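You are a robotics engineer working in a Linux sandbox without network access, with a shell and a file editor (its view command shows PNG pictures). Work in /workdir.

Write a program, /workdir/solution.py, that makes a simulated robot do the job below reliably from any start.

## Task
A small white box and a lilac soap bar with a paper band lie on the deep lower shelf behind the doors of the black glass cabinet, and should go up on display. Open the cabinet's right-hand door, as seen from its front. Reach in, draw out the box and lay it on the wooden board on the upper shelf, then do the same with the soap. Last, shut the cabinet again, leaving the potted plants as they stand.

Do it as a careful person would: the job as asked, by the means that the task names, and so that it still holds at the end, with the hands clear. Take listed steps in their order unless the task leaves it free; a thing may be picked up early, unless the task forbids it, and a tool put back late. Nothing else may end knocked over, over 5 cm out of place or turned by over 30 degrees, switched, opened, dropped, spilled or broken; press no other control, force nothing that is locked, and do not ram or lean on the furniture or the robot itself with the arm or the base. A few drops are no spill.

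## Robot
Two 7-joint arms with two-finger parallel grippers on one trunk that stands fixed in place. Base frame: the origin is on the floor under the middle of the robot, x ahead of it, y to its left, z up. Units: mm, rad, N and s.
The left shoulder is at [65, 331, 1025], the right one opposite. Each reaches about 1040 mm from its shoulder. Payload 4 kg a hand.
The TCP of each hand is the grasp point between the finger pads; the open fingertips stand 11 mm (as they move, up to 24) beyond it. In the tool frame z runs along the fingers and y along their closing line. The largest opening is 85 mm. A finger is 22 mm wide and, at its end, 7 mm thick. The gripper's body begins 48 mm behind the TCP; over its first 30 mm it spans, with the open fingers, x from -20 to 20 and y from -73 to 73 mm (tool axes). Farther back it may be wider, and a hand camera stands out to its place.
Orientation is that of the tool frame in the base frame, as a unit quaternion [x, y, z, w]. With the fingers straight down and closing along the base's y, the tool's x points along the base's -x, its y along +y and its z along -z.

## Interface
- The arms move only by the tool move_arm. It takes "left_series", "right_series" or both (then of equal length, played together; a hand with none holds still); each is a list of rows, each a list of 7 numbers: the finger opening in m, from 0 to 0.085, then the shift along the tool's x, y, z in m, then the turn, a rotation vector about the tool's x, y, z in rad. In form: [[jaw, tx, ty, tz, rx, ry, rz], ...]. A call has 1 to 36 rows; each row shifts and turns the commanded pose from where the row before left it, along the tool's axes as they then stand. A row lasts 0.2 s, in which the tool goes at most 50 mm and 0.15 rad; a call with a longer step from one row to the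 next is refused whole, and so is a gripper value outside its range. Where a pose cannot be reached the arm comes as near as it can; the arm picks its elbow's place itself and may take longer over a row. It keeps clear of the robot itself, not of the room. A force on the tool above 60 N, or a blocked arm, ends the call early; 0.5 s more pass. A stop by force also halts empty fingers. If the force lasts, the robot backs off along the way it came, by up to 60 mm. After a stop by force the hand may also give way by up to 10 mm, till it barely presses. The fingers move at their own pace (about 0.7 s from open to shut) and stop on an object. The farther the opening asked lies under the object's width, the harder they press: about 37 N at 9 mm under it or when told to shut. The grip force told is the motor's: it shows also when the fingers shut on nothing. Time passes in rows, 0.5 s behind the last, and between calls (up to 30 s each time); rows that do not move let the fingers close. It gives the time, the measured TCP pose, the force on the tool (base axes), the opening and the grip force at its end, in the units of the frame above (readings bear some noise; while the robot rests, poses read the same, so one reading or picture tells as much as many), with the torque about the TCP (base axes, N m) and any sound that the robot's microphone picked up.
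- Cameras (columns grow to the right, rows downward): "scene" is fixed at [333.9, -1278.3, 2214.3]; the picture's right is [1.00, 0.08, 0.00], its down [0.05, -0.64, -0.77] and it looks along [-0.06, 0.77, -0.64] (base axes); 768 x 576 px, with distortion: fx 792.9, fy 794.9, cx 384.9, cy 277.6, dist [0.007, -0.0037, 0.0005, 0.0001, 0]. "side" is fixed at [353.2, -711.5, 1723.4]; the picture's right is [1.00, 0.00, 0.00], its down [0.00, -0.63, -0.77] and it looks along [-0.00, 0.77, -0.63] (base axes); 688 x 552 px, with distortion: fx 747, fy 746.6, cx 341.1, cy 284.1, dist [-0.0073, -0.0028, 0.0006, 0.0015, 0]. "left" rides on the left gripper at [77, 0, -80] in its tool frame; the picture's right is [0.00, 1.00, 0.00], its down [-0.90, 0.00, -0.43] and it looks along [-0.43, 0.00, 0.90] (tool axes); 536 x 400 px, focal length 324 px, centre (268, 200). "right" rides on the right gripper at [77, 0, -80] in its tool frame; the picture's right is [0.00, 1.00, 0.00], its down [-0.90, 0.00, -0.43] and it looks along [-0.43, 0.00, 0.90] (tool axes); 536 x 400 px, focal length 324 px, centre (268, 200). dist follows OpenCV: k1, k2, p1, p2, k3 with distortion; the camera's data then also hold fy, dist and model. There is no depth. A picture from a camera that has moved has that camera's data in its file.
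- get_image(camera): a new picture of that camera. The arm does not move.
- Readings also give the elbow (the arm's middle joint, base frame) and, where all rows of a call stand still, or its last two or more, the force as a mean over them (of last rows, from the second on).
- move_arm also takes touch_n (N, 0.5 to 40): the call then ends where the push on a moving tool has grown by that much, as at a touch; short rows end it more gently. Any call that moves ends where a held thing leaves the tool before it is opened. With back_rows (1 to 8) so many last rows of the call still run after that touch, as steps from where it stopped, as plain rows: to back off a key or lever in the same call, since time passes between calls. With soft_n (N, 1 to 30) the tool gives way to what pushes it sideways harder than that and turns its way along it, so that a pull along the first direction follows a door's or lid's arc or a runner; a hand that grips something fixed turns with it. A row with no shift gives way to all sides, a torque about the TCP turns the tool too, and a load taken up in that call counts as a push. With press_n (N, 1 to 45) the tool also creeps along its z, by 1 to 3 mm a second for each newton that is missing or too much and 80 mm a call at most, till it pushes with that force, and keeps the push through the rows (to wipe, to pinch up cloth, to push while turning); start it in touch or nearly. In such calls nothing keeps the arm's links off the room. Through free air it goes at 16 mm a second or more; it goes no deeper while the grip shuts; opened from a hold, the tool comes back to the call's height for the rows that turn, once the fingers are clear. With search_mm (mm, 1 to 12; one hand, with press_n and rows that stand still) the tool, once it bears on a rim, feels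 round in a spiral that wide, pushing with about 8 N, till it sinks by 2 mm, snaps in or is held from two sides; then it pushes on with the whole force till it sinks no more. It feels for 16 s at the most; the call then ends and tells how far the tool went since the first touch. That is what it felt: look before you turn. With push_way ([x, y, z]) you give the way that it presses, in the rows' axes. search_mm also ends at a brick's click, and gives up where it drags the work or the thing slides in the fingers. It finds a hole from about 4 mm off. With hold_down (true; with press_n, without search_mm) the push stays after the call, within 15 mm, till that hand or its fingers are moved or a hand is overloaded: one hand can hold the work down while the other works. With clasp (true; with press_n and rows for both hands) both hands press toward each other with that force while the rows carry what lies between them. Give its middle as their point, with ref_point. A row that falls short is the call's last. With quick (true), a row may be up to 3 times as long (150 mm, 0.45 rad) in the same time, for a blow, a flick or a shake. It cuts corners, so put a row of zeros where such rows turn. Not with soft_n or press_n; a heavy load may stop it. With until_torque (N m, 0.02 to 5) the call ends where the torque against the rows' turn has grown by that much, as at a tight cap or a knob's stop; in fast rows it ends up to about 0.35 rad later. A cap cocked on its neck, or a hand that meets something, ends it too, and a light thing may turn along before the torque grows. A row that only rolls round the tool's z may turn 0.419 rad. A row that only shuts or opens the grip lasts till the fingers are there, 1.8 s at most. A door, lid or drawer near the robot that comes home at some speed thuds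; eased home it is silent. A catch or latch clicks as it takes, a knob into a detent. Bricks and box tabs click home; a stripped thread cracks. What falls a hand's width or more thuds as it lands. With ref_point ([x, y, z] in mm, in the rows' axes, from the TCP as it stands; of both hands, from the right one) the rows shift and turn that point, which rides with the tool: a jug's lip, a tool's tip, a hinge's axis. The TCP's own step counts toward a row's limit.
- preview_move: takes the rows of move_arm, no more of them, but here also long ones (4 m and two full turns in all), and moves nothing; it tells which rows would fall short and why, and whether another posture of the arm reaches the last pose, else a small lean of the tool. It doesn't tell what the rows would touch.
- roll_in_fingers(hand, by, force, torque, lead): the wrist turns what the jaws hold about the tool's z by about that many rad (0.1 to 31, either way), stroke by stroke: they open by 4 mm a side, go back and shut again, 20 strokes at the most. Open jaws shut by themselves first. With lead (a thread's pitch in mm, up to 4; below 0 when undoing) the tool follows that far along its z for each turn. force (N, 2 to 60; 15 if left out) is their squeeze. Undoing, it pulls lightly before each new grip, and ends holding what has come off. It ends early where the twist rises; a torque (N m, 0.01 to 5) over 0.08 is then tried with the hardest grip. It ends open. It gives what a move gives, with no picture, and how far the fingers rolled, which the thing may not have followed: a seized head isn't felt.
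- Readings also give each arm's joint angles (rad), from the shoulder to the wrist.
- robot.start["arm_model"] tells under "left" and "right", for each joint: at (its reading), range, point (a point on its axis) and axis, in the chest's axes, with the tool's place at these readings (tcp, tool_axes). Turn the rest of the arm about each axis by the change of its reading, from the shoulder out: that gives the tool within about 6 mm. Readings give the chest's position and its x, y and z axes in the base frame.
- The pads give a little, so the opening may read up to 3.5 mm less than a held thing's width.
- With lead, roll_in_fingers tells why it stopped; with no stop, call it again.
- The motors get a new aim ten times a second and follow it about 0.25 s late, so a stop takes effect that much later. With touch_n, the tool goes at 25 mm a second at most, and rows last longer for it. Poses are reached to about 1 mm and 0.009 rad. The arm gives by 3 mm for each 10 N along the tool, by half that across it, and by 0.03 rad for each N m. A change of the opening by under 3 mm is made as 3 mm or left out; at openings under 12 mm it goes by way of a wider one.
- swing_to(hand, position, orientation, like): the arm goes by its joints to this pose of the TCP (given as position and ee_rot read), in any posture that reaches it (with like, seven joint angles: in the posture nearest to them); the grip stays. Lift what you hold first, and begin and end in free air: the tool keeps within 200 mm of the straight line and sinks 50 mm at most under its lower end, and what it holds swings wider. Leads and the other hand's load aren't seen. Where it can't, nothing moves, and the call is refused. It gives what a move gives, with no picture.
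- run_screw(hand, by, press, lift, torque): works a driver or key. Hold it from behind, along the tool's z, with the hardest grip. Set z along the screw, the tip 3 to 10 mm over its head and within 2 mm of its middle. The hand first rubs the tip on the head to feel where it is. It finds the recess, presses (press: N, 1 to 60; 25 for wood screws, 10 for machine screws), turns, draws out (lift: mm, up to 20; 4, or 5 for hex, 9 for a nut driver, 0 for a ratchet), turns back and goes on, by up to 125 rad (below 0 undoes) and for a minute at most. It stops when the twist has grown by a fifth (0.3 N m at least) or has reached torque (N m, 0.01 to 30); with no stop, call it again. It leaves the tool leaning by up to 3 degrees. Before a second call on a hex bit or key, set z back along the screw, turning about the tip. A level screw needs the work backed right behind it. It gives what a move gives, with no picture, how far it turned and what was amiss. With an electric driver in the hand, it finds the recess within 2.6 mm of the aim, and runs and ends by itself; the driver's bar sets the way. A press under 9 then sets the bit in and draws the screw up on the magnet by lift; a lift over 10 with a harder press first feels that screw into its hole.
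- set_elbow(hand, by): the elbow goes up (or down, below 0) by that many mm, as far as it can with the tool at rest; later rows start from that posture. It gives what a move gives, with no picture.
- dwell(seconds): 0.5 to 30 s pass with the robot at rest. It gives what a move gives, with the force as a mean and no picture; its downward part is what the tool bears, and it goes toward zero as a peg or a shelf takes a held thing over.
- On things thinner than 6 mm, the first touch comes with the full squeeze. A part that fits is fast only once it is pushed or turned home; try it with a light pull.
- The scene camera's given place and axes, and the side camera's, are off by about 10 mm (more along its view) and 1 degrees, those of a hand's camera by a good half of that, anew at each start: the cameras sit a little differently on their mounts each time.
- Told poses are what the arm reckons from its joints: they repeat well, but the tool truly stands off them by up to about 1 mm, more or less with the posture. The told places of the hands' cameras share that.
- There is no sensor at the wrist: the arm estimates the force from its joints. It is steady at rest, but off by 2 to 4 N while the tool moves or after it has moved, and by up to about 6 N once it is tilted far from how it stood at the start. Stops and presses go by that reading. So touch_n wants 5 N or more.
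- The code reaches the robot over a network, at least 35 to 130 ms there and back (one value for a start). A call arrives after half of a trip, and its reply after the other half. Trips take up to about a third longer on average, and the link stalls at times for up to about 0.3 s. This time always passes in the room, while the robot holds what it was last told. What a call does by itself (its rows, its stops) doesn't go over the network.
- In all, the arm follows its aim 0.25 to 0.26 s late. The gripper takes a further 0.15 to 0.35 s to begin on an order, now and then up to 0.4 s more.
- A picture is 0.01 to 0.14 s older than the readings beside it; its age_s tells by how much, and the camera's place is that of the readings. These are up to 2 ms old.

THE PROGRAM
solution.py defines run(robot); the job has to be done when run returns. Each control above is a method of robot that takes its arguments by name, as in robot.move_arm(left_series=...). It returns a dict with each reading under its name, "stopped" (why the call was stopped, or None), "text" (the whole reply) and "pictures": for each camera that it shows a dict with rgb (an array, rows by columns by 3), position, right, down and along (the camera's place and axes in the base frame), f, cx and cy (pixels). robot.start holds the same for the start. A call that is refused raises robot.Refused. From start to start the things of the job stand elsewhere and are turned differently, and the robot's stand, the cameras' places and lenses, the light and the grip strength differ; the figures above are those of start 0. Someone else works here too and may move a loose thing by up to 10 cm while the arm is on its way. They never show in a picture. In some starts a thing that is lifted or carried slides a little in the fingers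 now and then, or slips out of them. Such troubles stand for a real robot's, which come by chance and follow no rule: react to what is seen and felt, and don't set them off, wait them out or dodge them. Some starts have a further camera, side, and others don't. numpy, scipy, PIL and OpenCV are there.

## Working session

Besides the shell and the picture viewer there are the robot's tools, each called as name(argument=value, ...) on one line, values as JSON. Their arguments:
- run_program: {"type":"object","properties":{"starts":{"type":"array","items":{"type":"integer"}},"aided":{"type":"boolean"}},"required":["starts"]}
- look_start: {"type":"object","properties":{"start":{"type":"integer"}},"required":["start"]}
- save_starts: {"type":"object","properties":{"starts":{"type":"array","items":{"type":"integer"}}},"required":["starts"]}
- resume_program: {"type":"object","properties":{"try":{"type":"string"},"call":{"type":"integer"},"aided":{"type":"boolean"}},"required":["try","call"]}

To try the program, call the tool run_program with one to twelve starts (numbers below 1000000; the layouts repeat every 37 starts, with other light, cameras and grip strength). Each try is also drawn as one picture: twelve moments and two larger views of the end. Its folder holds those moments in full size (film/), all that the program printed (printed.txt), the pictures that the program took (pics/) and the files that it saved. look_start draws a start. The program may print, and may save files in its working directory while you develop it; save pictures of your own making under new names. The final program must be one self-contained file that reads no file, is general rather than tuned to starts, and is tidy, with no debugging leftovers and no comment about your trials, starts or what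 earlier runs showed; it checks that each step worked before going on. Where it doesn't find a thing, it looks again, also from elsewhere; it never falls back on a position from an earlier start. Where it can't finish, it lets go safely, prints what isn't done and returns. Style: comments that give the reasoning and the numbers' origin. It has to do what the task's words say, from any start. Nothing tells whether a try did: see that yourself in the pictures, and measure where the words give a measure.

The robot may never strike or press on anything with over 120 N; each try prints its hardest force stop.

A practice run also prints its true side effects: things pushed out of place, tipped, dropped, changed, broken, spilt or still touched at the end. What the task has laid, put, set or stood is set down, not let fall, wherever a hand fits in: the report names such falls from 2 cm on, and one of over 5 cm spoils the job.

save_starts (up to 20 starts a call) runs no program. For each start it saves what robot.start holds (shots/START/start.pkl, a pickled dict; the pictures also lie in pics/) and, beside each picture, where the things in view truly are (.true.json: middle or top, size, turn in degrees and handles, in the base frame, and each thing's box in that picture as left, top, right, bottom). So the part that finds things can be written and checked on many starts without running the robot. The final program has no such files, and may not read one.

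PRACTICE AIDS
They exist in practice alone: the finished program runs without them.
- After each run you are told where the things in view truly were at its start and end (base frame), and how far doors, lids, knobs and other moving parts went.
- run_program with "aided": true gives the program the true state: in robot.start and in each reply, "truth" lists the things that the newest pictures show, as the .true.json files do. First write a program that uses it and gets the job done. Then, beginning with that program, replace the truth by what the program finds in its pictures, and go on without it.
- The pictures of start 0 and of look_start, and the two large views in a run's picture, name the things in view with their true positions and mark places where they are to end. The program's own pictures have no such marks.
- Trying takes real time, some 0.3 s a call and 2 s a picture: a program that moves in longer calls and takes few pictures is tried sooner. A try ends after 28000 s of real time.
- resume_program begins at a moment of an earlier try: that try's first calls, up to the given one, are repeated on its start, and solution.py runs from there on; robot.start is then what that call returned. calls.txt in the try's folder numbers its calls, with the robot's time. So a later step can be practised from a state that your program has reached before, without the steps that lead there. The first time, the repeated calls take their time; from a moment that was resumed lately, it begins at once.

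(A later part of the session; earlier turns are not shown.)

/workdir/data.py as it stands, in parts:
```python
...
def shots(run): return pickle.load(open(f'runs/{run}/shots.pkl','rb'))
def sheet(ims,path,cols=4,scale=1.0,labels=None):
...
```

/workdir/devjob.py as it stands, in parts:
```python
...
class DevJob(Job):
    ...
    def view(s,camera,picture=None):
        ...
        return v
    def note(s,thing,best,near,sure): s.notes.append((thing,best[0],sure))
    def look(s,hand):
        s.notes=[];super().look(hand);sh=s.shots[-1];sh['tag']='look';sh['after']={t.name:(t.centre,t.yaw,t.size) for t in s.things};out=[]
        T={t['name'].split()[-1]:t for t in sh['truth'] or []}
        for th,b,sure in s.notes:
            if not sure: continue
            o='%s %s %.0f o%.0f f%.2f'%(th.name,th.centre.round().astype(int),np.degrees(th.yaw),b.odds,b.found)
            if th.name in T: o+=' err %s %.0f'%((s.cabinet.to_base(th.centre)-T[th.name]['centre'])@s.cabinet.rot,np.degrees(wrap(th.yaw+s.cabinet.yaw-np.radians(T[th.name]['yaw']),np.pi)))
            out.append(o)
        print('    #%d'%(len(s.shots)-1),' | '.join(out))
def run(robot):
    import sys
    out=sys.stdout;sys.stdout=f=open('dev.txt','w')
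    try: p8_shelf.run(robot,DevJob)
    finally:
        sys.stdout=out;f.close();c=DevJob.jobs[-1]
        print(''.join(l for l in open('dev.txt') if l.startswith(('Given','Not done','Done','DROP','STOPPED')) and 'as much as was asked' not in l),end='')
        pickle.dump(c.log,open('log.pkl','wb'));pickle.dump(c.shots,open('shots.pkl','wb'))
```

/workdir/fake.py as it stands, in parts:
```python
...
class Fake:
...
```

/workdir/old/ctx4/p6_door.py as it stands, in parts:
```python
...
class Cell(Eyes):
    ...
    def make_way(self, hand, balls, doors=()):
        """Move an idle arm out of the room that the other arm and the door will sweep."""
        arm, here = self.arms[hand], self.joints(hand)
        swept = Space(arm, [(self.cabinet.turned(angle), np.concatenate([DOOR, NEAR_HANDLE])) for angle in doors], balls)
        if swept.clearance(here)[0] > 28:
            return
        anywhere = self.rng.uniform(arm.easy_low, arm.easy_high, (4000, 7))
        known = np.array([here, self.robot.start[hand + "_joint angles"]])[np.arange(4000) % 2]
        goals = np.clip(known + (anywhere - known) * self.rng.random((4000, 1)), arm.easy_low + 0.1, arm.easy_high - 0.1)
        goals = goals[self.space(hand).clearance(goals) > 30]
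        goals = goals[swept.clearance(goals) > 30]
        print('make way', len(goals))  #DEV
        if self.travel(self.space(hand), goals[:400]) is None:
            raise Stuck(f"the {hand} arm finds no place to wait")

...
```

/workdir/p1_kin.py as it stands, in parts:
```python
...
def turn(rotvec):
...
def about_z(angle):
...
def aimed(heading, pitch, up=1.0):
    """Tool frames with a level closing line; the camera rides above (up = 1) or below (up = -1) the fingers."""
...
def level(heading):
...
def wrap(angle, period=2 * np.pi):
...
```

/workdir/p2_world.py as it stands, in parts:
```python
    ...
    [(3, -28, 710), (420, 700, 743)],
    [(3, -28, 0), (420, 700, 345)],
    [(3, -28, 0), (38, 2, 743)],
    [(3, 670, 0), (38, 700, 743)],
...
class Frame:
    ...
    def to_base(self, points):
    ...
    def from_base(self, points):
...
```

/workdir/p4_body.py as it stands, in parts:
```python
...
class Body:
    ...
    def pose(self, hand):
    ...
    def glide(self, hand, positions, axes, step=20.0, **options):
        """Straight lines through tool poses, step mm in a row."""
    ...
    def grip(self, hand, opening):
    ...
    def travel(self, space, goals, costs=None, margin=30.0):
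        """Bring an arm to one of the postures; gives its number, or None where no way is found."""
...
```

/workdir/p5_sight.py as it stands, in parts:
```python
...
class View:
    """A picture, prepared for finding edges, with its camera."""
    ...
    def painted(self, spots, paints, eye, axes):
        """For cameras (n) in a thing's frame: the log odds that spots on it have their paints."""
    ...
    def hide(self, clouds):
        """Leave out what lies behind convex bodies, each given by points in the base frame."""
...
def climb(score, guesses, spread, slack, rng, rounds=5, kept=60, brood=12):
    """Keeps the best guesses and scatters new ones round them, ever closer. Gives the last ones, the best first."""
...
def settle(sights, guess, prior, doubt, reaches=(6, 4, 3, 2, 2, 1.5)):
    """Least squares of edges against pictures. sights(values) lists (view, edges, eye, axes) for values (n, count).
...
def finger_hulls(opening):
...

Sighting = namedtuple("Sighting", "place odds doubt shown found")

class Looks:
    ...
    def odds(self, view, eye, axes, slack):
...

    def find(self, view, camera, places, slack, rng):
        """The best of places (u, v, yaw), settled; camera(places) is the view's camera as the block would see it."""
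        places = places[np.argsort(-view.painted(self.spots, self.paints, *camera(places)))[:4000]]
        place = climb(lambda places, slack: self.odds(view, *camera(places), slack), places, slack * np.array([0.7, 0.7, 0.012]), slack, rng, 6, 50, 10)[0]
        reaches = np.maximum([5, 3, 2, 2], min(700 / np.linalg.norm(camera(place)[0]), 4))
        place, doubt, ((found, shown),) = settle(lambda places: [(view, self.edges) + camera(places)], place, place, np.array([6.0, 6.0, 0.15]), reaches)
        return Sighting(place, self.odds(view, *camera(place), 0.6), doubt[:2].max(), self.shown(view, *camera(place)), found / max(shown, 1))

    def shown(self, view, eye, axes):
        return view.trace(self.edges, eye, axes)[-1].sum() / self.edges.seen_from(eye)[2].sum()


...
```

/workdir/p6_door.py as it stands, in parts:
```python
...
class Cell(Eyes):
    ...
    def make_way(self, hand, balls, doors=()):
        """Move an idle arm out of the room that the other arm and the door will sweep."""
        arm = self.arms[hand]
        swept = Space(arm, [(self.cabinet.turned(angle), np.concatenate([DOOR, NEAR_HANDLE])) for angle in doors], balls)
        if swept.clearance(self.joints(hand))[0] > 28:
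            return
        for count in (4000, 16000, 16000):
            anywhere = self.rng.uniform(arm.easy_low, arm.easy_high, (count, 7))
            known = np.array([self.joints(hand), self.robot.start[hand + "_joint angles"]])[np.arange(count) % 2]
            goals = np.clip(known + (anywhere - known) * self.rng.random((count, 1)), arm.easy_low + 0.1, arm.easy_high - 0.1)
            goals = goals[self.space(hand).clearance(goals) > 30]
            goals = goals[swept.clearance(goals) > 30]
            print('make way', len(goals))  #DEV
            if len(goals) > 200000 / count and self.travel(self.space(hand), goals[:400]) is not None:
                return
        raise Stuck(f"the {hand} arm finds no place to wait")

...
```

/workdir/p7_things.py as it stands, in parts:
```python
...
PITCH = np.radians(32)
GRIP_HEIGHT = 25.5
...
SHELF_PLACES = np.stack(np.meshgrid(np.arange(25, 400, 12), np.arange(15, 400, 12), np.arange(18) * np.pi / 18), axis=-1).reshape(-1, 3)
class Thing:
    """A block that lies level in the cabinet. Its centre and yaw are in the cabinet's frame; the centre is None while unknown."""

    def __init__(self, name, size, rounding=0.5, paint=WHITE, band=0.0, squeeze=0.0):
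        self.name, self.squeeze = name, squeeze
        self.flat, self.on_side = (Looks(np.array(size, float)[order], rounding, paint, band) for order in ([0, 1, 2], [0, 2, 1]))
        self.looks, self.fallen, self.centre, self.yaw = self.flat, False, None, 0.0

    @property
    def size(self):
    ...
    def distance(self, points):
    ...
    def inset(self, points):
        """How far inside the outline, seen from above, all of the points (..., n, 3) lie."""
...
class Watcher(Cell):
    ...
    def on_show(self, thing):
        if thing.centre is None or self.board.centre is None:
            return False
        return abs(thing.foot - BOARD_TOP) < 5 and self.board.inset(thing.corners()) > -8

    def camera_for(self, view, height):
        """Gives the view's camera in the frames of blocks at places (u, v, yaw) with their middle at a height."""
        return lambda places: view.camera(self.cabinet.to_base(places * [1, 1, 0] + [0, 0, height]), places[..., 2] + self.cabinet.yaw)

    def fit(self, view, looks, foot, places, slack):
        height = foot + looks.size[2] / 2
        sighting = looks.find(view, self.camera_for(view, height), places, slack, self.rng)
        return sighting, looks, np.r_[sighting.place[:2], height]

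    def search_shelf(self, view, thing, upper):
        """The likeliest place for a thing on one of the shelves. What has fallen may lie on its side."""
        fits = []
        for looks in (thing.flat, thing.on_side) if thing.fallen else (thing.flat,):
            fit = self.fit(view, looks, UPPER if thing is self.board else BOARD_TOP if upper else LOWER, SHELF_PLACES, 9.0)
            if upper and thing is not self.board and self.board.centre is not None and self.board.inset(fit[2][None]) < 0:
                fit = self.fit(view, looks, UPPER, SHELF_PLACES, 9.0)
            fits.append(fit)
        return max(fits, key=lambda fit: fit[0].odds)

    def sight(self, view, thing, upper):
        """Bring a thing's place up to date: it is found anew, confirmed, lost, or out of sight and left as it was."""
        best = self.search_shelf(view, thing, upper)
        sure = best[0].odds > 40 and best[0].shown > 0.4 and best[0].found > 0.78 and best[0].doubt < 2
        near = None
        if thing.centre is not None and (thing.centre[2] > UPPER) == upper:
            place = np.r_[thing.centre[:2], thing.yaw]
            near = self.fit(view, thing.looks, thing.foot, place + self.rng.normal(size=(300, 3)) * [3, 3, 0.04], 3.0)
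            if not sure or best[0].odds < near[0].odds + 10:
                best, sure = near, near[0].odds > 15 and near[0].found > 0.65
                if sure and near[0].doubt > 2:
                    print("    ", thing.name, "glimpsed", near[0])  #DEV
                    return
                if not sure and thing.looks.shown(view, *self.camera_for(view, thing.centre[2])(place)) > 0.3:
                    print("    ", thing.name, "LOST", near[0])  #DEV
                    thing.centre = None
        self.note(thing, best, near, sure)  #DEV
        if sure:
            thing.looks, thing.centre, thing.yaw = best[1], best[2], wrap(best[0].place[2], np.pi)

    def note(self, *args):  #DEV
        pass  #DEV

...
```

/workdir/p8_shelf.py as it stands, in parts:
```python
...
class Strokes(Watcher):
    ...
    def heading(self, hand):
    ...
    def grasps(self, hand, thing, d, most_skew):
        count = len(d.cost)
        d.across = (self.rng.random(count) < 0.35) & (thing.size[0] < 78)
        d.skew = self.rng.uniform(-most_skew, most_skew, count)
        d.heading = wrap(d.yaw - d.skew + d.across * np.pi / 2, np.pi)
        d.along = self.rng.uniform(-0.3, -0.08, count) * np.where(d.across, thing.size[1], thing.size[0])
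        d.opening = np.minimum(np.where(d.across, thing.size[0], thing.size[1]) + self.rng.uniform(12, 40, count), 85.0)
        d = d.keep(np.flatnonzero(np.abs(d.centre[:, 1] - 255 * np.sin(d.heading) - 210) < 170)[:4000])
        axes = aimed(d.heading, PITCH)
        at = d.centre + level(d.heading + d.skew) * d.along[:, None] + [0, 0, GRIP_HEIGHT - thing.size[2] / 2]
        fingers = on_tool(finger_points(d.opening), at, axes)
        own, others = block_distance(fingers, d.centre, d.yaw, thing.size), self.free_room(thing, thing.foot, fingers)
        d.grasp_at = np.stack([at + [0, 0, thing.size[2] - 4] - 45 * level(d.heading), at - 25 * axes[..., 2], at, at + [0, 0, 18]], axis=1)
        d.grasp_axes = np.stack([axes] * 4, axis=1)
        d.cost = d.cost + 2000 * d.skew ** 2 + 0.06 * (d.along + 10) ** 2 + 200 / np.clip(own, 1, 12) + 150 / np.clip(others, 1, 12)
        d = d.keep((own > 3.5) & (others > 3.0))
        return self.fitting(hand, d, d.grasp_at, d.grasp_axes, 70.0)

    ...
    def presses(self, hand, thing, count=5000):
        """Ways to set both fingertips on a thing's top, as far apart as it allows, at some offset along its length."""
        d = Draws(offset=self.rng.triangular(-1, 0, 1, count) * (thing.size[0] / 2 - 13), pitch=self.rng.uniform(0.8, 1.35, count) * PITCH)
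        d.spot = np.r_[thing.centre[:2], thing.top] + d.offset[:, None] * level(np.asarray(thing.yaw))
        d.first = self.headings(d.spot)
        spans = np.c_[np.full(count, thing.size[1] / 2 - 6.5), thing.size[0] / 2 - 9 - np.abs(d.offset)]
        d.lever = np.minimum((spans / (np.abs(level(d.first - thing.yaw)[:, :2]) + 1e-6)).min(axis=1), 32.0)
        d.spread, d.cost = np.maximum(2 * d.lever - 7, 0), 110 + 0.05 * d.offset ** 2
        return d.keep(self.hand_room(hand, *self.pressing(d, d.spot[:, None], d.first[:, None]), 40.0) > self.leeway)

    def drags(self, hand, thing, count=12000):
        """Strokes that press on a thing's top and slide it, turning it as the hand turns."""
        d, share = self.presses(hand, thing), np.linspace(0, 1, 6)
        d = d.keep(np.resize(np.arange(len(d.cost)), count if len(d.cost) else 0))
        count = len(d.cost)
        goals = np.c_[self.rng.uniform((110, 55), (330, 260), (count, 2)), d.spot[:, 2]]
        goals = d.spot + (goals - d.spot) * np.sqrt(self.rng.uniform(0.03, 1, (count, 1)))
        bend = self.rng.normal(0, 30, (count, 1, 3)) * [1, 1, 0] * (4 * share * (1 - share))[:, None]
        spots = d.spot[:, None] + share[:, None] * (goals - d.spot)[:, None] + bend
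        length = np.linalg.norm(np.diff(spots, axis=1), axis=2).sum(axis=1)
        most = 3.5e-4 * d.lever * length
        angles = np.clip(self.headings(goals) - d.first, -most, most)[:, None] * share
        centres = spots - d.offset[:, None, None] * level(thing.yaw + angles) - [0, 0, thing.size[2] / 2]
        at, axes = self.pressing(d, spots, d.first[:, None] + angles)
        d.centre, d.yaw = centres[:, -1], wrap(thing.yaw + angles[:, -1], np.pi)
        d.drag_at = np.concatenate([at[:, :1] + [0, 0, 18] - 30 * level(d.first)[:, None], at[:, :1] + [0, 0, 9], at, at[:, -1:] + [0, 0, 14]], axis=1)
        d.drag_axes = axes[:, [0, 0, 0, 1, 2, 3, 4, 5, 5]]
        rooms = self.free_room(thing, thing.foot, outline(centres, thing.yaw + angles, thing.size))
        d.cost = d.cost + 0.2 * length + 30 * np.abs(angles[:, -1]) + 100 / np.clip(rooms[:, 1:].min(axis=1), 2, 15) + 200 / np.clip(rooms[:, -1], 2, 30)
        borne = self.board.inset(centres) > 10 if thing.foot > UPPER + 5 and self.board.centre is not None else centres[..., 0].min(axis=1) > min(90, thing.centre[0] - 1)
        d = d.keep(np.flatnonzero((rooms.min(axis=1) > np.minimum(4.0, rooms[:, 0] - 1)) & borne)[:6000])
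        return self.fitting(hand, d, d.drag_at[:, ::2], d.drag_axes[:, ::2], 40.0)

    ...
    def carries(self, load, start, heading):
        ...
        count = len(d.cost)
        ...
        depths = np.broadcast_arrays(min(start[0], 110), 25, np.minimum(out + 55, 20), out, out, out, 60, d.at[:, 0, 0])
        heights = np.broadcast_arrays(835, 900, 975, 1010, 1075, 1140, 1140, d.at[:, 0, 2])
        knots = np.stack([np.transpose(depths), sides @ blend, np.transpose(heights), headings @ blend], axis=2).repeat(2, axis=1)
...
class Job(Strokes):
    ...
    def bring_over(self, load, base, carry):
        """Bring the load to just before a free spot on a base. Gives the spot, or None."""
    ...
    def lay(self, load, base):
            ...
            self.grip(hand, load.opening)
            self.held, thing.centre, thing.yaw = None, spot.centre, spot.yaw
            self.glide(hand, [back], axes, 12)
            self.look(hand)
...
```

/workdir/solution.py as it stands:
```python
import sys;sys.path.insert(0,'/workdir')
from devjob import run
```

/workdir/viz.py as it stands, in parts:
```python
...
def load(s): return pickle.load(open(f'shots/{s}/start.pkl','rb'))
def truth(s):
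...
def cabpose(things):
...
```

View /workdir/tmp/s.png

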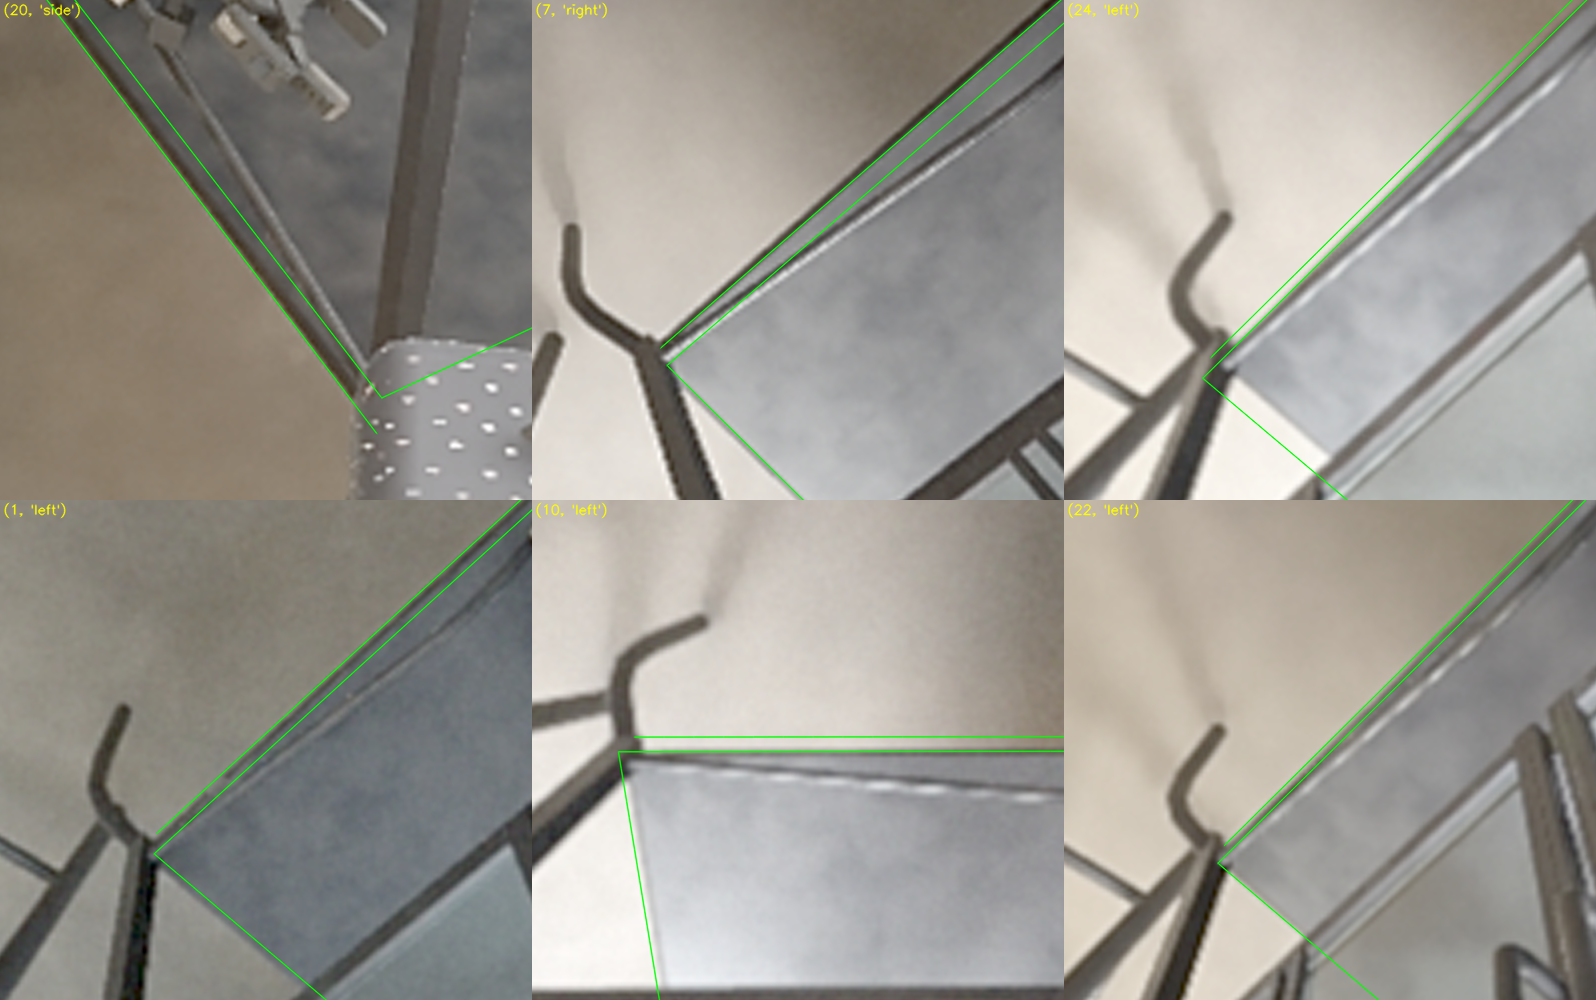

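```bash
cd /workdir && cat > tmp/tray.py <<'E'
import sys;sys.path.insert(0,'/workdir')
import viz,data
from p8_shelf import *
ims=[];L=[]
for k,cam in ((20,'side'),(7,'side'),(7,'right'),(24,'side'),(10,'side'),(9,'side'),(0,'side'),(1,'side'),(10,'right')):
    st=viz.load(k);cab=Frame(*viz.cabpose(viz.truth(k)))
    if cam not in st['pictures']: continue
    p=st['pictures'][cam]
    V,Z=np.meshgrid(np.arange(730,-60,-1.),np.arange(760,260,-1.))
    c=(cab.to_base(np.stack([20+0*V,V,Z],-1))-p['position'])@np.array([p['right'],p['down'],p['along']]).T;c=(c[...,:2]/c[...,2:]*p['f']+[p['cx']-.5,p['cy']-.5]).astype(np.float32)
    im=cv2.remap(np.clip(255*(p['rgb']/255.)**.5,0,255).astype(np.uint8),c,None,cv2.INTER_CUBIC)
    for z in (340,400,450): im[760-z,::6]=(0,255,0);im[760-z,1::6]=(0,255,0)
    for v in (0,168,336): im[::6,730-v]=(255,255,0)
    ims.append(im);L.append((k,cam))
data.sheet(ims[:4],'tmp/s.png',2,1.,L)
E
python3 tmp/tray.py
```

```text
(no output)
```

View /workdir/tmp/s.png

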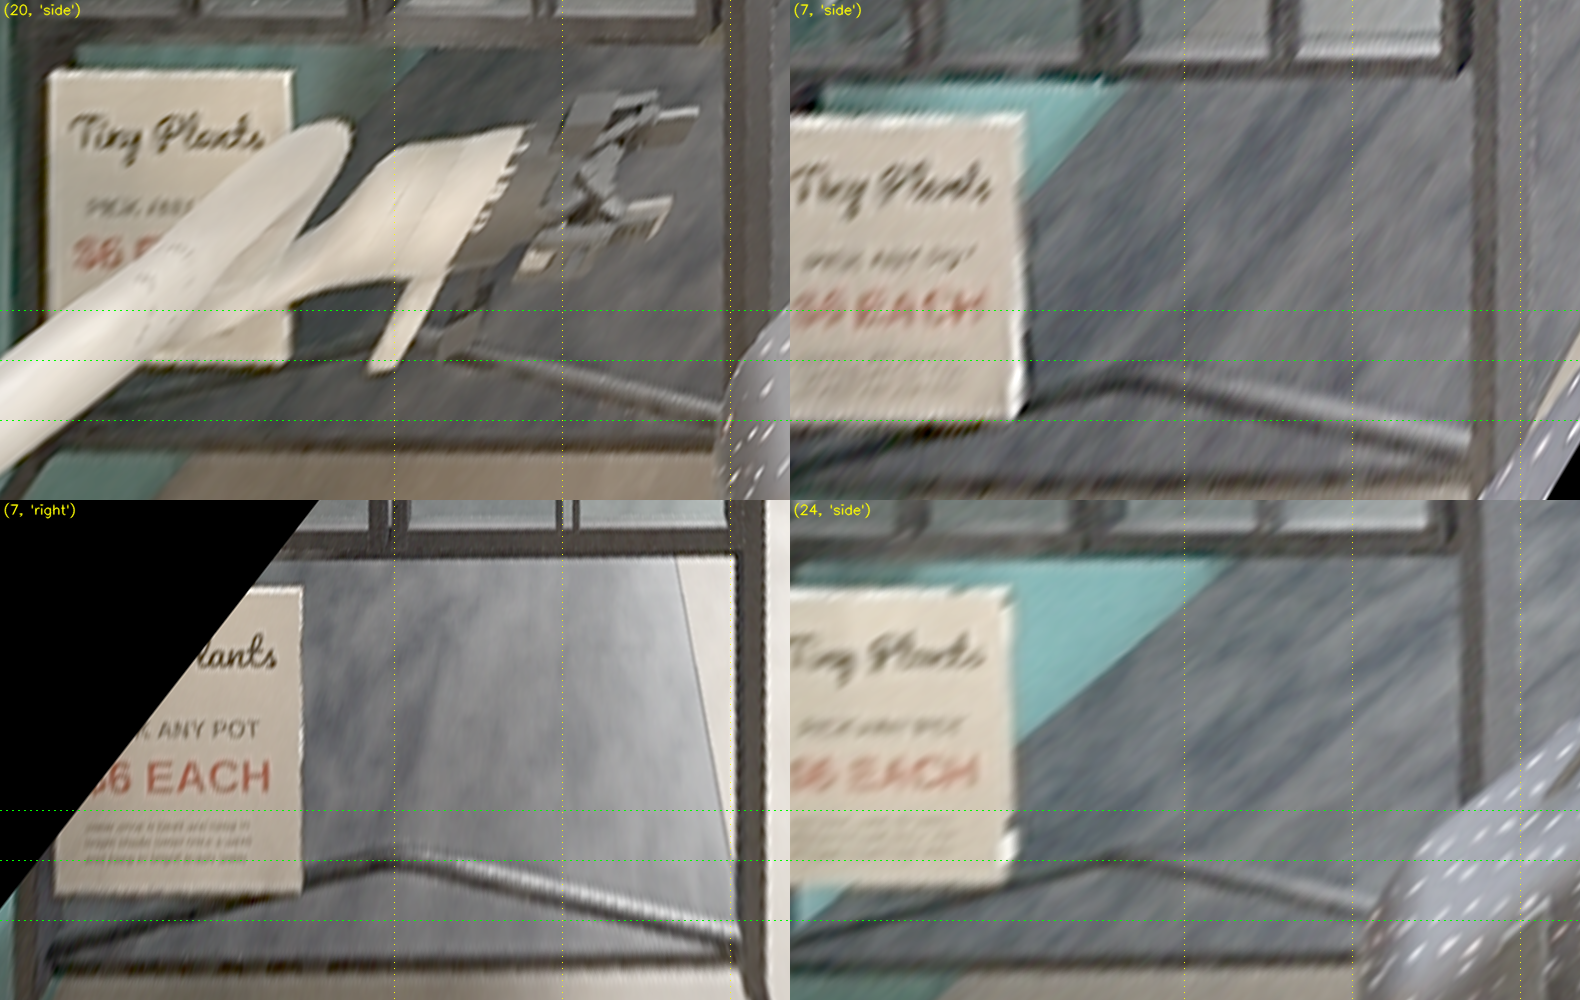

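```bash
cd /workdir && python3 - <<'E'
def sub(f,a,b,n=1):
    s=open(f).read();assert s.count(a)>=1,(f,a);open(f,'w').write(s.replace(a,b) if n==0 else s.replace(a,b,n))
sub('p2_world.py','''    [(3, -28, 0), (420, 700, 345)],
''','''    [(3, -28, 0), (420, 700, 325)],
    *([(8, 336 - half, 0), (32, 336 + half, 448 - 0.26 * half)] for half in range(56, 337, 56)),
''')
E
sed -i 's/CABINET/np.concatenate([STAND,CASE])/; s/,(.fh.,cab,FAR_HANDLE)//' tmp/st.py; python3 tmp/st.py | grep -E "^(9|14|19|20|26) left" | cut -c1-150; python3 tmp/w57.py 025_start57 90 1 1 | cut -c1-190 | sed -n '10,13p'; export OMP_NUM_THREADS=1; for s in 1 2 3; do (SEED=$s python3 t_fake.py 9 14 20 26 19| cut -c1-100; grep -h "make way\|no path" tmp/fake{9,14,20,26}.txt | tr '\n' ';' | cut -c1-300; echo); done
```

```text
9 left [-34. 340. 451.] {'cab': (-2, 55, [-11, 404, 502]), 'door': (38, 8, [-92, 215, 910])}
14 left [169.  49. 450.] {'cab': (-5, 22, [-31, 272, 700]), 'door': (10, 21, [-53, 272, 727])}
20 left [ 99. 166. 450.] {'cab': (-13, 33, [28, 249, 430])}
26 left [ 30. 284. 450.] {'cab': (3, 28, [-43, 406, 542])}
      14 [ 0.77  1.84  0.46  1.45 -0.19 -0.54  1.87] [ 84. 166. 382.] {'cab': (-2, 33, [-14, 214, 403])} 104.0 68
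      16 [ 0.79  1.81  0.43  1.44 -0.16 -0.57  1.87] [ 52. 137. 387.] {'cab': (-2, 55, [48, 213, 424])} 105.0 44
      18 [ 0.82  1.79  0.39  1.43 -0.13 -0.6   1.87] [ 11. 103. 394.] {'cab': (-17, 54, [23, 171, 407])} 107.0 27
      20 [ 0.86  1.76  0.34  1.42 -0.08 -0.63  1.86] [-47.  64. 407.] {'cab': (22, 53, [-27, 115, 401])} 108.0 48
9 ok sim 161 cpu 24 dgg ['9/46 13s tilt 0', '9/51 14s tilt 0'] [-101. -100.   24.]
14 ok sim 153 cpu 19 dgdg ['12/48 13s tilt 0', '9/52 14s tilt 0'] [-102. -101.   23.]
20 ok sim 139 cpu 22 ddgg ['10/42 12s tilt 0', '9/45 13s tilt 0'] [-103. -102.   20.]
26 ok sim 167 cpu 19 dgg ['10/44 12s tilt 0', '9/46 13s tilt 0'] [-101. -100.   24.]
19 ok sim 142 cpu 17 dgdg ['10/43 12s tilt 0', '9/44 12s tilt 0'] [-103. -102.   20.]
make way 21;make way 81;  no path left share 1.0 goals 195 ends [42. 12. 12. 11. 10. 13.];make way 16;make way 82;  no path left share 1.0 goals 82 ends [14. 60. 48. 42. 72. 44.];make way 12;make way 60;make way 22;make way 68;make way 25;make way 79;make way 23;make way 100;  no path left share 1.0

9 ok sim 153 cpu 15 dgg ['9/44 12s tilt 0', '9/49 13s tilt 0'] [-101. -100.   24.]
14 ok sim 157 cpu 16 dgdg ['10/45 13s tilt 0', '8/55 15s tilt 0'] [-102. -101.   22.]
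20 ok sim 137 cpu 17 ddgg ['11/43 12s tilt 0', '9/46 13s tilt 0'] [-103. -102.   20.]
26 ok sim 156 cpu 24 dgg ['9/45 13s tilt 0', '9/45 13s tilt 0'] [-102. -101.   23.]
19 ok sim 137 cpu 15 dgdg ['10/45 13s tilt 0', '10/44 12s tilt 0'] [-101. -100.   24.]
make way 15;make way 78;make way 27;make way 100;make way 19;make way 55;make way 14;make way 71;make way 21;make way 94;make way 30;make way 94;make way 18;make way 57;make way 19;make way 58;  no path left share 1.0 goals 58 ends [19. 34. 35. 35. 38. 61.];  no path left share 0.7 goals 58 ends [19

9 ok sim 147 cpu 17 dgg ['9/45 13s tilt 0', '9/52 14s tilt 0'] [-102. -102.   22.]
14 ok sim 140 cpu 17 dgdg ['12/49 13s tilt 0', '9/48 13s tilt 0'] [-101. -100.   24.]
20 ok sim 137 cpu 15 ddgg ['10/41 12s tilt 0', '8/45 13s tilt 0'] [-102. -101.   23.]
26 ok sim 147 cpu 16 dgg ['9/49 13s tilt 0', '10/47 13s tilt 0'] [-103. -102.   20.]
19 ok sim 143 cpu 15 dgdg ['11/46 13s tilt 0', '10/44 12s tilt 0'] [-103. -102.   20.]
make way 27;make way 68;make way 25;make way 83;make way 21;make way 77;make way 19;make way 59;  no path left share 1.0 goals 59 ends [26. 74. 31. 57. 56. 66.];make way 19;make way 91;make way 13;make way 65;make way 17;make way 62;make way 16;make way 93;
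```

```bash
cd /workdir && python3 - <<'E'
def sub(f,a,b,n=1):
    s=open(f).read();assert s.count(a)>=1,(f,a);open(f,'w').write(s.replace(a,b) if n==0 else s.replace(a,b,n))
def cut(f,a,b,new):
    s=open(f).read();i=s.index(a);j=s.index(b,i);open(f,'w').write(s[:i]+new+s[j:])
sub('p6_door.py','''        for count in (4000, 16000, 16000):
''','''        count = 16000
        for _ in range(3):
''')
sub('p6_door.py','if len(goals) > 200000 / count and self.travel(','if self.travel(')
f='p5_sight.py'
cut(f,'    def find(self, view, camera, places','    def shown(self','''    def find(self, view, camera, places, slack, rng):
        """The best of places (u, v, yaw) or (u, v, yaw, lift, roll, pitch), settled. camera(places) is the camera as the block would see it."""
        units = np.array([1, 1, 0.02, 1, 0.04, 0.03])[:places.shape[1]]
        places = places[np.argsort(-view.painted(self.spots, self.paints, *camera(places)))[:4000]]
        place = climb(lambda places, slack: self.odds(view, *camera(places), slack), places, 0.7 * slack * units, slack, rng, 6, 50, 10)[0]
        reaches = np.maximum([5, 3, 2, 2], min(700 / np.linalg.norm(camera(place)[0]), 4))
        place, doubt, ((found, shown),) = settle(lambda places: [(view, self.edges) + camera(places)], place, place, 6 * units, reaches)
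        return Sighting(self, place, self.odds(view, *camera(place), 0.6), doubt[:2].max(), self.shown(view, *camera(place)), found / max(shown, 1))

''')
sub(f,'"place odds doubt shown found"','"looks place odds doubt shown found"')
f='p7_things.py'
sub(f,'''    """A block that lies level in the cabinet. Its centre and yaw are in the cabinet's frame; the centre is None while unknown."""''','''    """A block in the cabinet. Its centre, yaw and slope are in the cabinet's frame; the centre is None while unknown."""''')
sub(f,'''self.flat, False, None, 0.0
''','''self.flat, False, None, 0.0
        self.slope = np.zeros(3)
''')
sub(f,'''        if thing.centre is None or self.board.centre is None:
            return False''','''        if thing.centre is None or thing.fallen or self.board.centre is None:
            return False''')
cut(f,'    def camera_for(self','    def note(self','''    def camera_for(self, view, height):
        """Gives the view's camera in the frames of blocks with their middle at a height, for level or tilted places."""
        def camera(places):
            lift = places[..., 3] if places.shape[-1] > 3 else 0.0 * places[..., 0]
            centres = np.stack([places[..., 0], places[..., 1], height + lift], axis=-1)
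            eye, axes = view.camera(self.cabinet.to_base(centres), places[..., 2] + self.cabinet.yaw)
            if places.shape[-1] == 3:
                return eye, axes
            back = turn(-places[..., 4:] @ np.eye(2, 3))
            return np.einsum("...ij,...j->...i", back, eye), back @ axes

        return camera

    def fit(self, view, looks, foot, places, slack):
        """The sighting of a level block on a foot, and its centre."""
        height = foot + looks.size[2] / 2
        sighting = looks.find(view, self.camera_for(view, height), places, slack, self.rng)
        return sighting, np.r_[sighting.place[:2], height]

    def fit_tilted(self, view, level_fit):
        """What has fallen may lean on the board's edge or on the other thing: try places along the same line of sight."""
        sighting, centre = level_fit
        ray = self.cabinet.from_base(view.eye) - centre
        lifts = self.rng.uniform(-10, 28, (4000, 1))
        places = np.c_[sighting.place + lifts * ray / ray[2] * [1, 1, 0], lifts, np.zeros((4000, 2))]
        places += self.rng.normal(size=places.shape) * [4, 4, 0.08, 0, 0.22, 0.18]
        tilted = sighting.looks.find(view, self.camera_for(view, centre[2]), places, 4.0, self.rng)
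        if tilted.odds < sighting.odds + 8 or np.abs(tilted.place[4:]).max() > 0.7:
            return level_fit
        return tilted, np.r_[tilted.place[:2], centre[2] + tilted.place[3]]

    def search_shelf(self, view, thing, upper):
        """The likeliest place for a thing on one of the shelves. What has fallen may lie on its side."""
        fits = []
        for looks in (thing.flat, thing.on_side) if thing.fallen else (thing.looks,):
            fit = self.fit(view, looks, UPPER if thing is self.board else BOARD_TOP if upper else LOWER, SHELF_PLACES, 9.0)
            if upper and thing is not self.board and self.board.centre is not None and self.board.inset(fit[1][None]) < 0:
                fit = self.fit(view, looks, UPPER, SHELF_PLACES, 9.0)
            fits.append(self.fit_tilted(view, fit) if thing.fallen else fit)
        return max(fits, key=lambda fit: fit[0].odds)

    def sight(self, view, thing, upper):
        """Bring a thing's place up to date: it is found anew, confirmed, lost, or out of sight and left as it was."""
        best, centre = self.search_shelf(view, thing, upper)
        sure = best.odds > 40 and best.shown > 0.4 and best.found > 0.78 and best.doubt < 2
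        if thing.centre is not None and (thing.centre[2] > UPPER) == upper and not (sure and thing.fallen):
            place = np.r_[thing.centre[:2], thing.yaw]
            fit = self.fit(view, thing.looks, thing.foot, place + self.rng.normal(size=(300, 3)) * [3, 3, 0.04], 3.0)
            near, near_centre = self.fit_tilted(view, fit) if thing.slope.any() else fit
            if not sure or best.odds < near.odds + 10:
                best, centre, sure = near, near_centre, near.odds > 15 and near.found > 0.65
                if sure and near.doubt > 2:
                    print("    ", thing.name, "glimpsed", near[1:])  #DEV
                    return
                if not sure and thing.looks.shown(view, *self.camera_for(view, thing.centre[2])(place)) > 0.3:
                    print("    ", thing.name, "LOST", near[1:])  #DEV
                    thing.centre = None
        self.note(thing, best, sure)  #DEV
        if sure:
            thing.looks, thing.centre, thing.yaw = best.looks, centre, wrap(best.place[2], np.pi)
            thing.slope = about_z(best.place[2]) @ [-best.place[5], best.place[4], 0.0] if len(best.place) > 3 else np.zeros(3)

''')
sub('devjob.py','def note(s,thing,best,near,sure): s.notes.append((thing,best[0],sure))','def note(s,thing,best,sure): s.notes.append((thing,best,sure))')
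sub('devjob.py',"b.odds,b.found)\n","b.odds,b.found)+(' slope %s'%np.degrees(th.slope[:2]).round() if th.slope.any() else '')+' SIDE'*(th.looks is th.on_side)\n")
f='p8_shelf.py'
sub(f,'''        axes = aimed(d.heading, PITCH)
        at = d.centre + level(d.heading + d.skew) * d.along[:, None] + [0, 0, GRIP_HEIGHT - thing.size[2] / 2]
''','''        rise = np.clip(level(d.heading) @ thing.slope, -0.25, 0.25)
        lying, axes = aimed(d.heading + d.skew, -rise), aimed(d.heading, PITCH - rise)
        at = d.centre + lying[..., 2] * d.along[:, None] + lying[..., 0] * (GRIP_HEIGHT - thing.size[2] / 2)
''')
sub(f,'at, at + [0, 0, 18]], axis=1)\n        d.grasp_axes = np.stack([axes] * 4, axis=1)','at, at + [0, 0, 18 + 50 * np.linalg.norm(thing.slope)]], axis=1)\n        d.grasp_axes = np.stack([axes] * 3 + [aimed(d.heading, PITCH)], axis=1)')
sub(f,'''        d.spot = np.r_[thing.centre[:2], thing.top] + d.offset[:, None] * level(np.asarray(thing.yaw))
''','''        along = level(np.asarray(thing.yaw))
        d.spot = np.r_[thing.centre[:2], thing.top] + d.offset[:, None] * (along + [0, 0, along @ thing.slope])
''')
sub(f,'.min(axis=1), 32.0)\n','.min(axis=1), 3.5 if thing.slope.any() else 32.0)\n')
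sub(f,'thing.foot > UPPER + 5 and self.board','thing.foot > BOARD_TOP - 2 and self.board')
sub(f,'''            self.held, thing.centre, thing.yaw = None, spot.centre, spot.yaw
''','''            self.held, thing.centre, thing.yaw, thing.slope, thing.fallen = None, spot.centre, spot.yaw, np.zeros(3), False
''')
sub(f,'1075, 1140, 1140,','1075, 1133, 1133,')
E
cat replay.py; cat > tmp/tilt.py <<'E'
import sys;sys.path.insert(0,'/workdir')
import data,viz,fake,time
from p8_shelf import *
np.set_printoptions(suppress=True,linewidth=200,precision=1)
run,name=sys.argv[1:3];S=data.shots(run);j=Job(fake.Fake(int(run.split('start')[1])%37));j.note=lambda t,b,s:print('   odds %.0f found %.2f doubt %.1f shown %.2f'%(b.odds,b.found,b.doubt,b.shown),s,end=' ')
t=getattr(j,name);t.fallen=True
for i in map(int,sys.argv[3:]):
    sh=S[i];j.cabinet=Frame(*sh['cab']);v=View(sh['pic']);v.eye,v.axes=sh['eye'];at,A=sh['pose'];v.hide(finger_hulls(min(sh['width'],85))@A.T+at)
    j.board.centre,j.board.yaw,_=sh['after']['board'];t0=time.time();j.sight(v,t,v.eye[2]>UPPER+60)
    T=[x for x in sh['truth'] if name in x['name']]
    print(i,t.centre,'%.0f'%np.degrees(t.yaw),np.degrees(t.slope[:2]),'side'*(t.looks is t.on_side),T and t.centre is not None and (j.cabinet.to_base(t.centre)-T[0]['centre'])@j.cabinet.rot,'%.1fs'%(time.time()-t0))
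E
export OMP_NUM_THREADS=1; python3 tmp/tilt.py 025_start41 box 2 3 4 5 6 7 8 9 10 11 12 13 24 25; python3 tmp/tilt.py 025_start46 box 2 3 4 5 6 7 9;python3 tmp/tilt.py 025_start46 soap 2 3 4 5 10 11 13 14
```

```text
"""Replays the look pictures of devjob runs through Watcher.look, from the state known before each."""
import sys,time,data,viz
from p7_things import *
np.set_printoptions(suppress=True,linewidth=200,precision=1)
class Rep:
    def __init__(s,k): s.start=viz.load(k%37)
class W(Watcher):
    def note(s,thing,*a): s.notes.append((thing,)+a)
    def view(s,camera,picture=None):
        sh=s.sh;v=View(sh['pic']);v.eye,v.axes=sh['eye'];p,R=sh['pose'];v.hide(finger_hulls(min(85,sh['width']))@R.T+p);return v
def setup(w,sh):
    w.now=dict(w.now);h=sh['hand'];w.sh=sh;w.cabinet=Frame(*sh['cab']);w.notes=[];w.held=None
    w.now[h+'_position']=sh['pose'][0];w.now[h+'_ee_rot']=Rotation.from_matrix(sh['pose'][1]).as_quat()
    for t in w.things: t.centre,t.yaw=sh['known'][t.name][:2]
    if sh['held']: w.held=Load(getattr(w,sh['held'][0]),h,bool(sh['held'][2]),-sh['held'][1][0])
def looks(runs):
  for r in runs:
    w=W(Rep(int(r[9:])))
    for i,sh in enumerate(data.shots(r)):
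        if sh['tag']!='look': continue
        setup(w,sh);w.look(sh['hand']);yield r,i,sh,w
if __name__=='__main__':
  for r,i,sh,w in looks(sys.argv[1:]):
    T={t['name'].split()[-1]:t for t in sh['truth'] or []};out=[]
    for th,(b,*_),near,sure in w.notes:
        if not sure: continue
        o='%s o%.0f f%.2f'%(th.name,b.odds,b.found)
        if th.name in T: o+=' %s'%((w.cabinet.to_base(th.centre)-T[th.name]['centre'])@w.cabinet.rot)
        out.append(o)
    print(r[9:],i,' | '.join(out))
   odds 39 found 1.00 doubt 0.4 shown 0.38 False 2 None 0 [0. 0.]  False 0.5s
   odds 49 found 1.00 doubt 0.4 shown 0.46 True 3 [230.2 230.4 756. ] -21 [0. 0.]  [-2.1 -1.7  0. ] 0.5s
   odds 91 found 1.00 doubt 0.2 shown 0.85 True 4 [231.8 231.7 756. ] -21 [0. 0.]  [-0.6 -0.4  0. ] 0.5s
   odds 81 found 1.00 doubt 0.2 shown 0.73 True 5 [124.7  77.8 756. ] -39 [0. 0.]  [-0.7 -0.3  0. ] 0.5s
   odds 99 found 0.96 doubt 0.1 shown 1.00 True 6 [124.7  77.9 756. ] -39 [0. 0.]  [-0.6 -0.2  0. ] 0.5s
   odds 56 found 0.71 doubt 3.3 shown 1.00 False 7 [124.7  77.9 756. ] -39 [0. 0.]  [  -4.6 -101.2 -313. ] 0.7s
   odds 105 found 0.98 doubt 2.1 shown 1.00 False 8 [124.7  77.9 756. ] -39 [0. 0.]  [  -4.6 -101.2 -313. ] 0.7s
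   odds 89 found 0.96 doubt 0.2 shown 1.00 True 9 [ 129.3  178.9 1069.2] 9 [ 6.7 -1.4]  [ 0.  -0.1  0.2] 0.7s
   odds 105 found 0.96 doubt 2.0 shown 1.00 True 10 [ 124.2  179.3 1074.5] 9 [ 5.2 -1.1]  [-5.1  0.3  5.5] 0.7s
   odds 82 found 0.94 doubt 0.2 shown 1.00 True 11 [ 129.5  179.1 1069.2] 9 [ 6.7 -0.4]  [0.2 0.1 0.2] 0.7s
     box glimpsed (array([124.2, 178.9,   0.2,   5.1,  -0. ,  -0.1]), np.float64(108.47627258300781), np.float64(2.0917642202269957), np.float64(1.0), np.float64(0.9791666666666666))
12 [ 129.5  179.1 1069.2] 9 [ 6.7 -0.4]  [0.2 0.1 0.2] 0.9s
   odds 90 found 0.96 doubt 0.2 shown 1.00 True 13 [ 129.7  179.1 1068.8] 9 [ 7.2 -1.7]  [ 0.3  0.  -0.2] 0.7s
   odds 100 found 1.00 doubt 1.2 shown 1.00 True 24 [ 124.2  178.1 1074.9] 9 [ 5.7 -2. ]  [-5.1 -1.   5.9] 0.8s
   odds 70 found 0.87 doubt 0.3 shown 0.81 True 25 [ 138.1  182.4 1062. ] 10 [0. 0.]  [ 8.8  3.3 -7. ] 0.7s
   odds 119 found 1.00 doubt 0.2 shown 1.00 True 2 [279.7 208.8 756. ] 63 [0. 0.]  [-1.9 -1.1  0. ] 0.5s
   odds 82 found 1.00 doubt 0.2 shown 0.77 True 3 [281.7 209.  756. ] 63 [0. 0.]  [ 0.2 -1.   0. ] 0.5s
   odds 73 found 1.00 doubt 0.2 shown 0.67 True 4 [157.7 104.5 756. ] 6 [0. 0.]  [ 0.1 -0.4  0. ] 0.5s
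   odds 105 found 1.00 doubt 0.1 shown 1.00 True 5 [157.9 103.7 756. ] 6 [0. 0.]  [ 0.3 -1.2  0. ] 0.5s
   odds 53 found 1.00 doubt 0.2 shown 0.60 True 6 [ 170.7  112.5 1076. ] -13 [0. 0.]  [ 0.4 -0.9  0. ] 0.6s
   odds 98 found 0.98 doubt 0.1 shown 1.00 True 7 [ 170.7  112.3 1076. ] -13 [0. 0.]  [ 0.3 -1.   0. ] 0.6s
   odds 93 found 0.98 doubt 0.2 shown 1.00 True 9 [ 212.5  109.9 1076. ] -4 [0. 0.]  [ 0.4 -1.3  0. ] 0.6s
   odds 164 found 1.00 doubt 0.3 shown 1.00 True 2 [307.9  88.9 756. ] -40 [0. 0.]  [-1.7 -0.8  0. ] 0.5s
   odds 79 found 1.00 doubt 0.1 shown 0.51 True 3 [309.9  89.  756. ] -40 [0. 0.]  [ 0.3 -0.7  0. ] 0.5s
   odds 145 found 1.00 doubt 0.2 shown 1.00 True 4 [307.3  89.6 756. ] -40 [0. 0.]  [-2.3 -0.1  0. ] 0.5s
   odds 153 found 1.00 doubt 0.2 shown 0.96 True 5 [307.7  88.3 756. ] -40 [0. 0.]  [-1.9 -1.4  0. ] 0.5s
   odds 170 found 1.00 doubt 0.3 shown 1.00 True 10 [307.5  89.3 756. ] -40 [0. 0.]  [-2.  -0.3  0. ] 0.5s
   odds 155 found 1.00 doubt 0.1 shown 1.00 True 11 [309.7  88.9 756. ] -41 [0. 0.]  [ 0.2 -0.8  0. ] 0.5s
   odds 121 found 0.97 doubt 0.1 shown 1.00 True 13 [ 217.1  194.  1076. ] 0 [0. 0.]  [-0.1  0.2  0. ] 0.7s
   odds 130 found 0.99 doubt 0.4 shown 1.00 True 14 [ 215.4  194.  1076. ] 0 [0. 0.]  [-1.8  0.1  0. ] 0.5s
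```

```bash
cd /workdir && python3 - <<'E'
def sub(f,a,b,n=1):
    s=open(f).read();assert s.count(a)>=1,(f,a);open(f,'w').write(s.replace(a,b) if n==0 else s.replace(a,b,n))
f='p7_things.py'
sub(f,"if tilted.odds < sighting.odds + 8 or np.abs(tilted.place[4:]).max() > 0.7:","if tilted.odds < sighting.odds + 8 or tilted.found < 0.84 or np.abs(tilted.place[4:]).max() > 0.7:")
sub(f,"best.found > 0.78 and best.doubt < 2","best.found > 0.78 and best.doubt < 2 + 2 * thing.fallen")
sub('devjob.py','def run(robot):','def run(robot,kind=None):')
sub('devjob.py','p8_shelf.run(robot,DevJob)','p8_shelf.run(robot,kind or DevJob)')
E
cat > devdrop.py <<'E'
"""Practice only: lets each thing go once at an awkward place, to try the recovery."""
import devjob
from devjob import *
class DropJob(DevJob):
    def lay(s,load,base):
        th=load.thing;s.done=getattr(s,'done',set())
        if th.name in s.done: return super().lay(load,base)
        s.done.add(th.name);rng=np.random.default_rng(int(abs(s.cabinet.origin[0])*100)+len(s.done))
        spot=s.bring_over(load,base,True);h=s.heading(load.hand)
        on_box=th is s.soap and s.box.centre is not None and rng.random()<.6
        under=s.box if on_box else s.board
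        C=np.c_[rng.uniform(100,300,3000),rng.uniform(70,220,3000),np.full(3000,under.top+13+(14 if on_box else 22))]
        ins=under.inset(C[:,None]);ok=(ins<-2)&(ins>-16)
        if th is s.soap and not on_box: ok&=s.box.distance(C[:,None])>65
        C=C[ok]
        if not len(C): return super().lay(load,base)
        c=C[np.argmin(np.linalg.norm(C-spot.at[-4],axis=1)+rng.uniform(0,60,len(C)))]
        at=c-level(np.asarray(h))*load.middle[0]-[0,0,load.middle[2]];here=s.cabinet.from_base(s.pose(load.hand)[0]);R=s.aim[load.hand][1]
        z=max(here[2],at[2]+6)
        s.glide(load.hand,s.cabinet.to_base([np.r_[here[:2],z],np.r_[at[:2],z],at]),[R]*3,12)
        print('DROP TEST',th.name,c.round(),'on',under.name);s.grip(load.hand,load.opening);raise Dropped
def run(robot): devjob.run(robot,DropJob)
E
printf "import sys;sys.path.insert(0,'/workdir')\nfrom devdrop import run\n" > solution.py; export OMP_NUM_THREADS=1; python3 t_fake.py 2 10 | cut -c1-100
```

```text
2 ok sim 128 cpu 15 g~g~~ ['11/82 18s tilt 5', '10/62 15s tilt 1'] [-100. -101.   24.]
10 ok sim 155 cpu 14 gdg ['8/48 13s tilt 0', '9/47 13s tilt 0'] [-101. -101.   24.]
```

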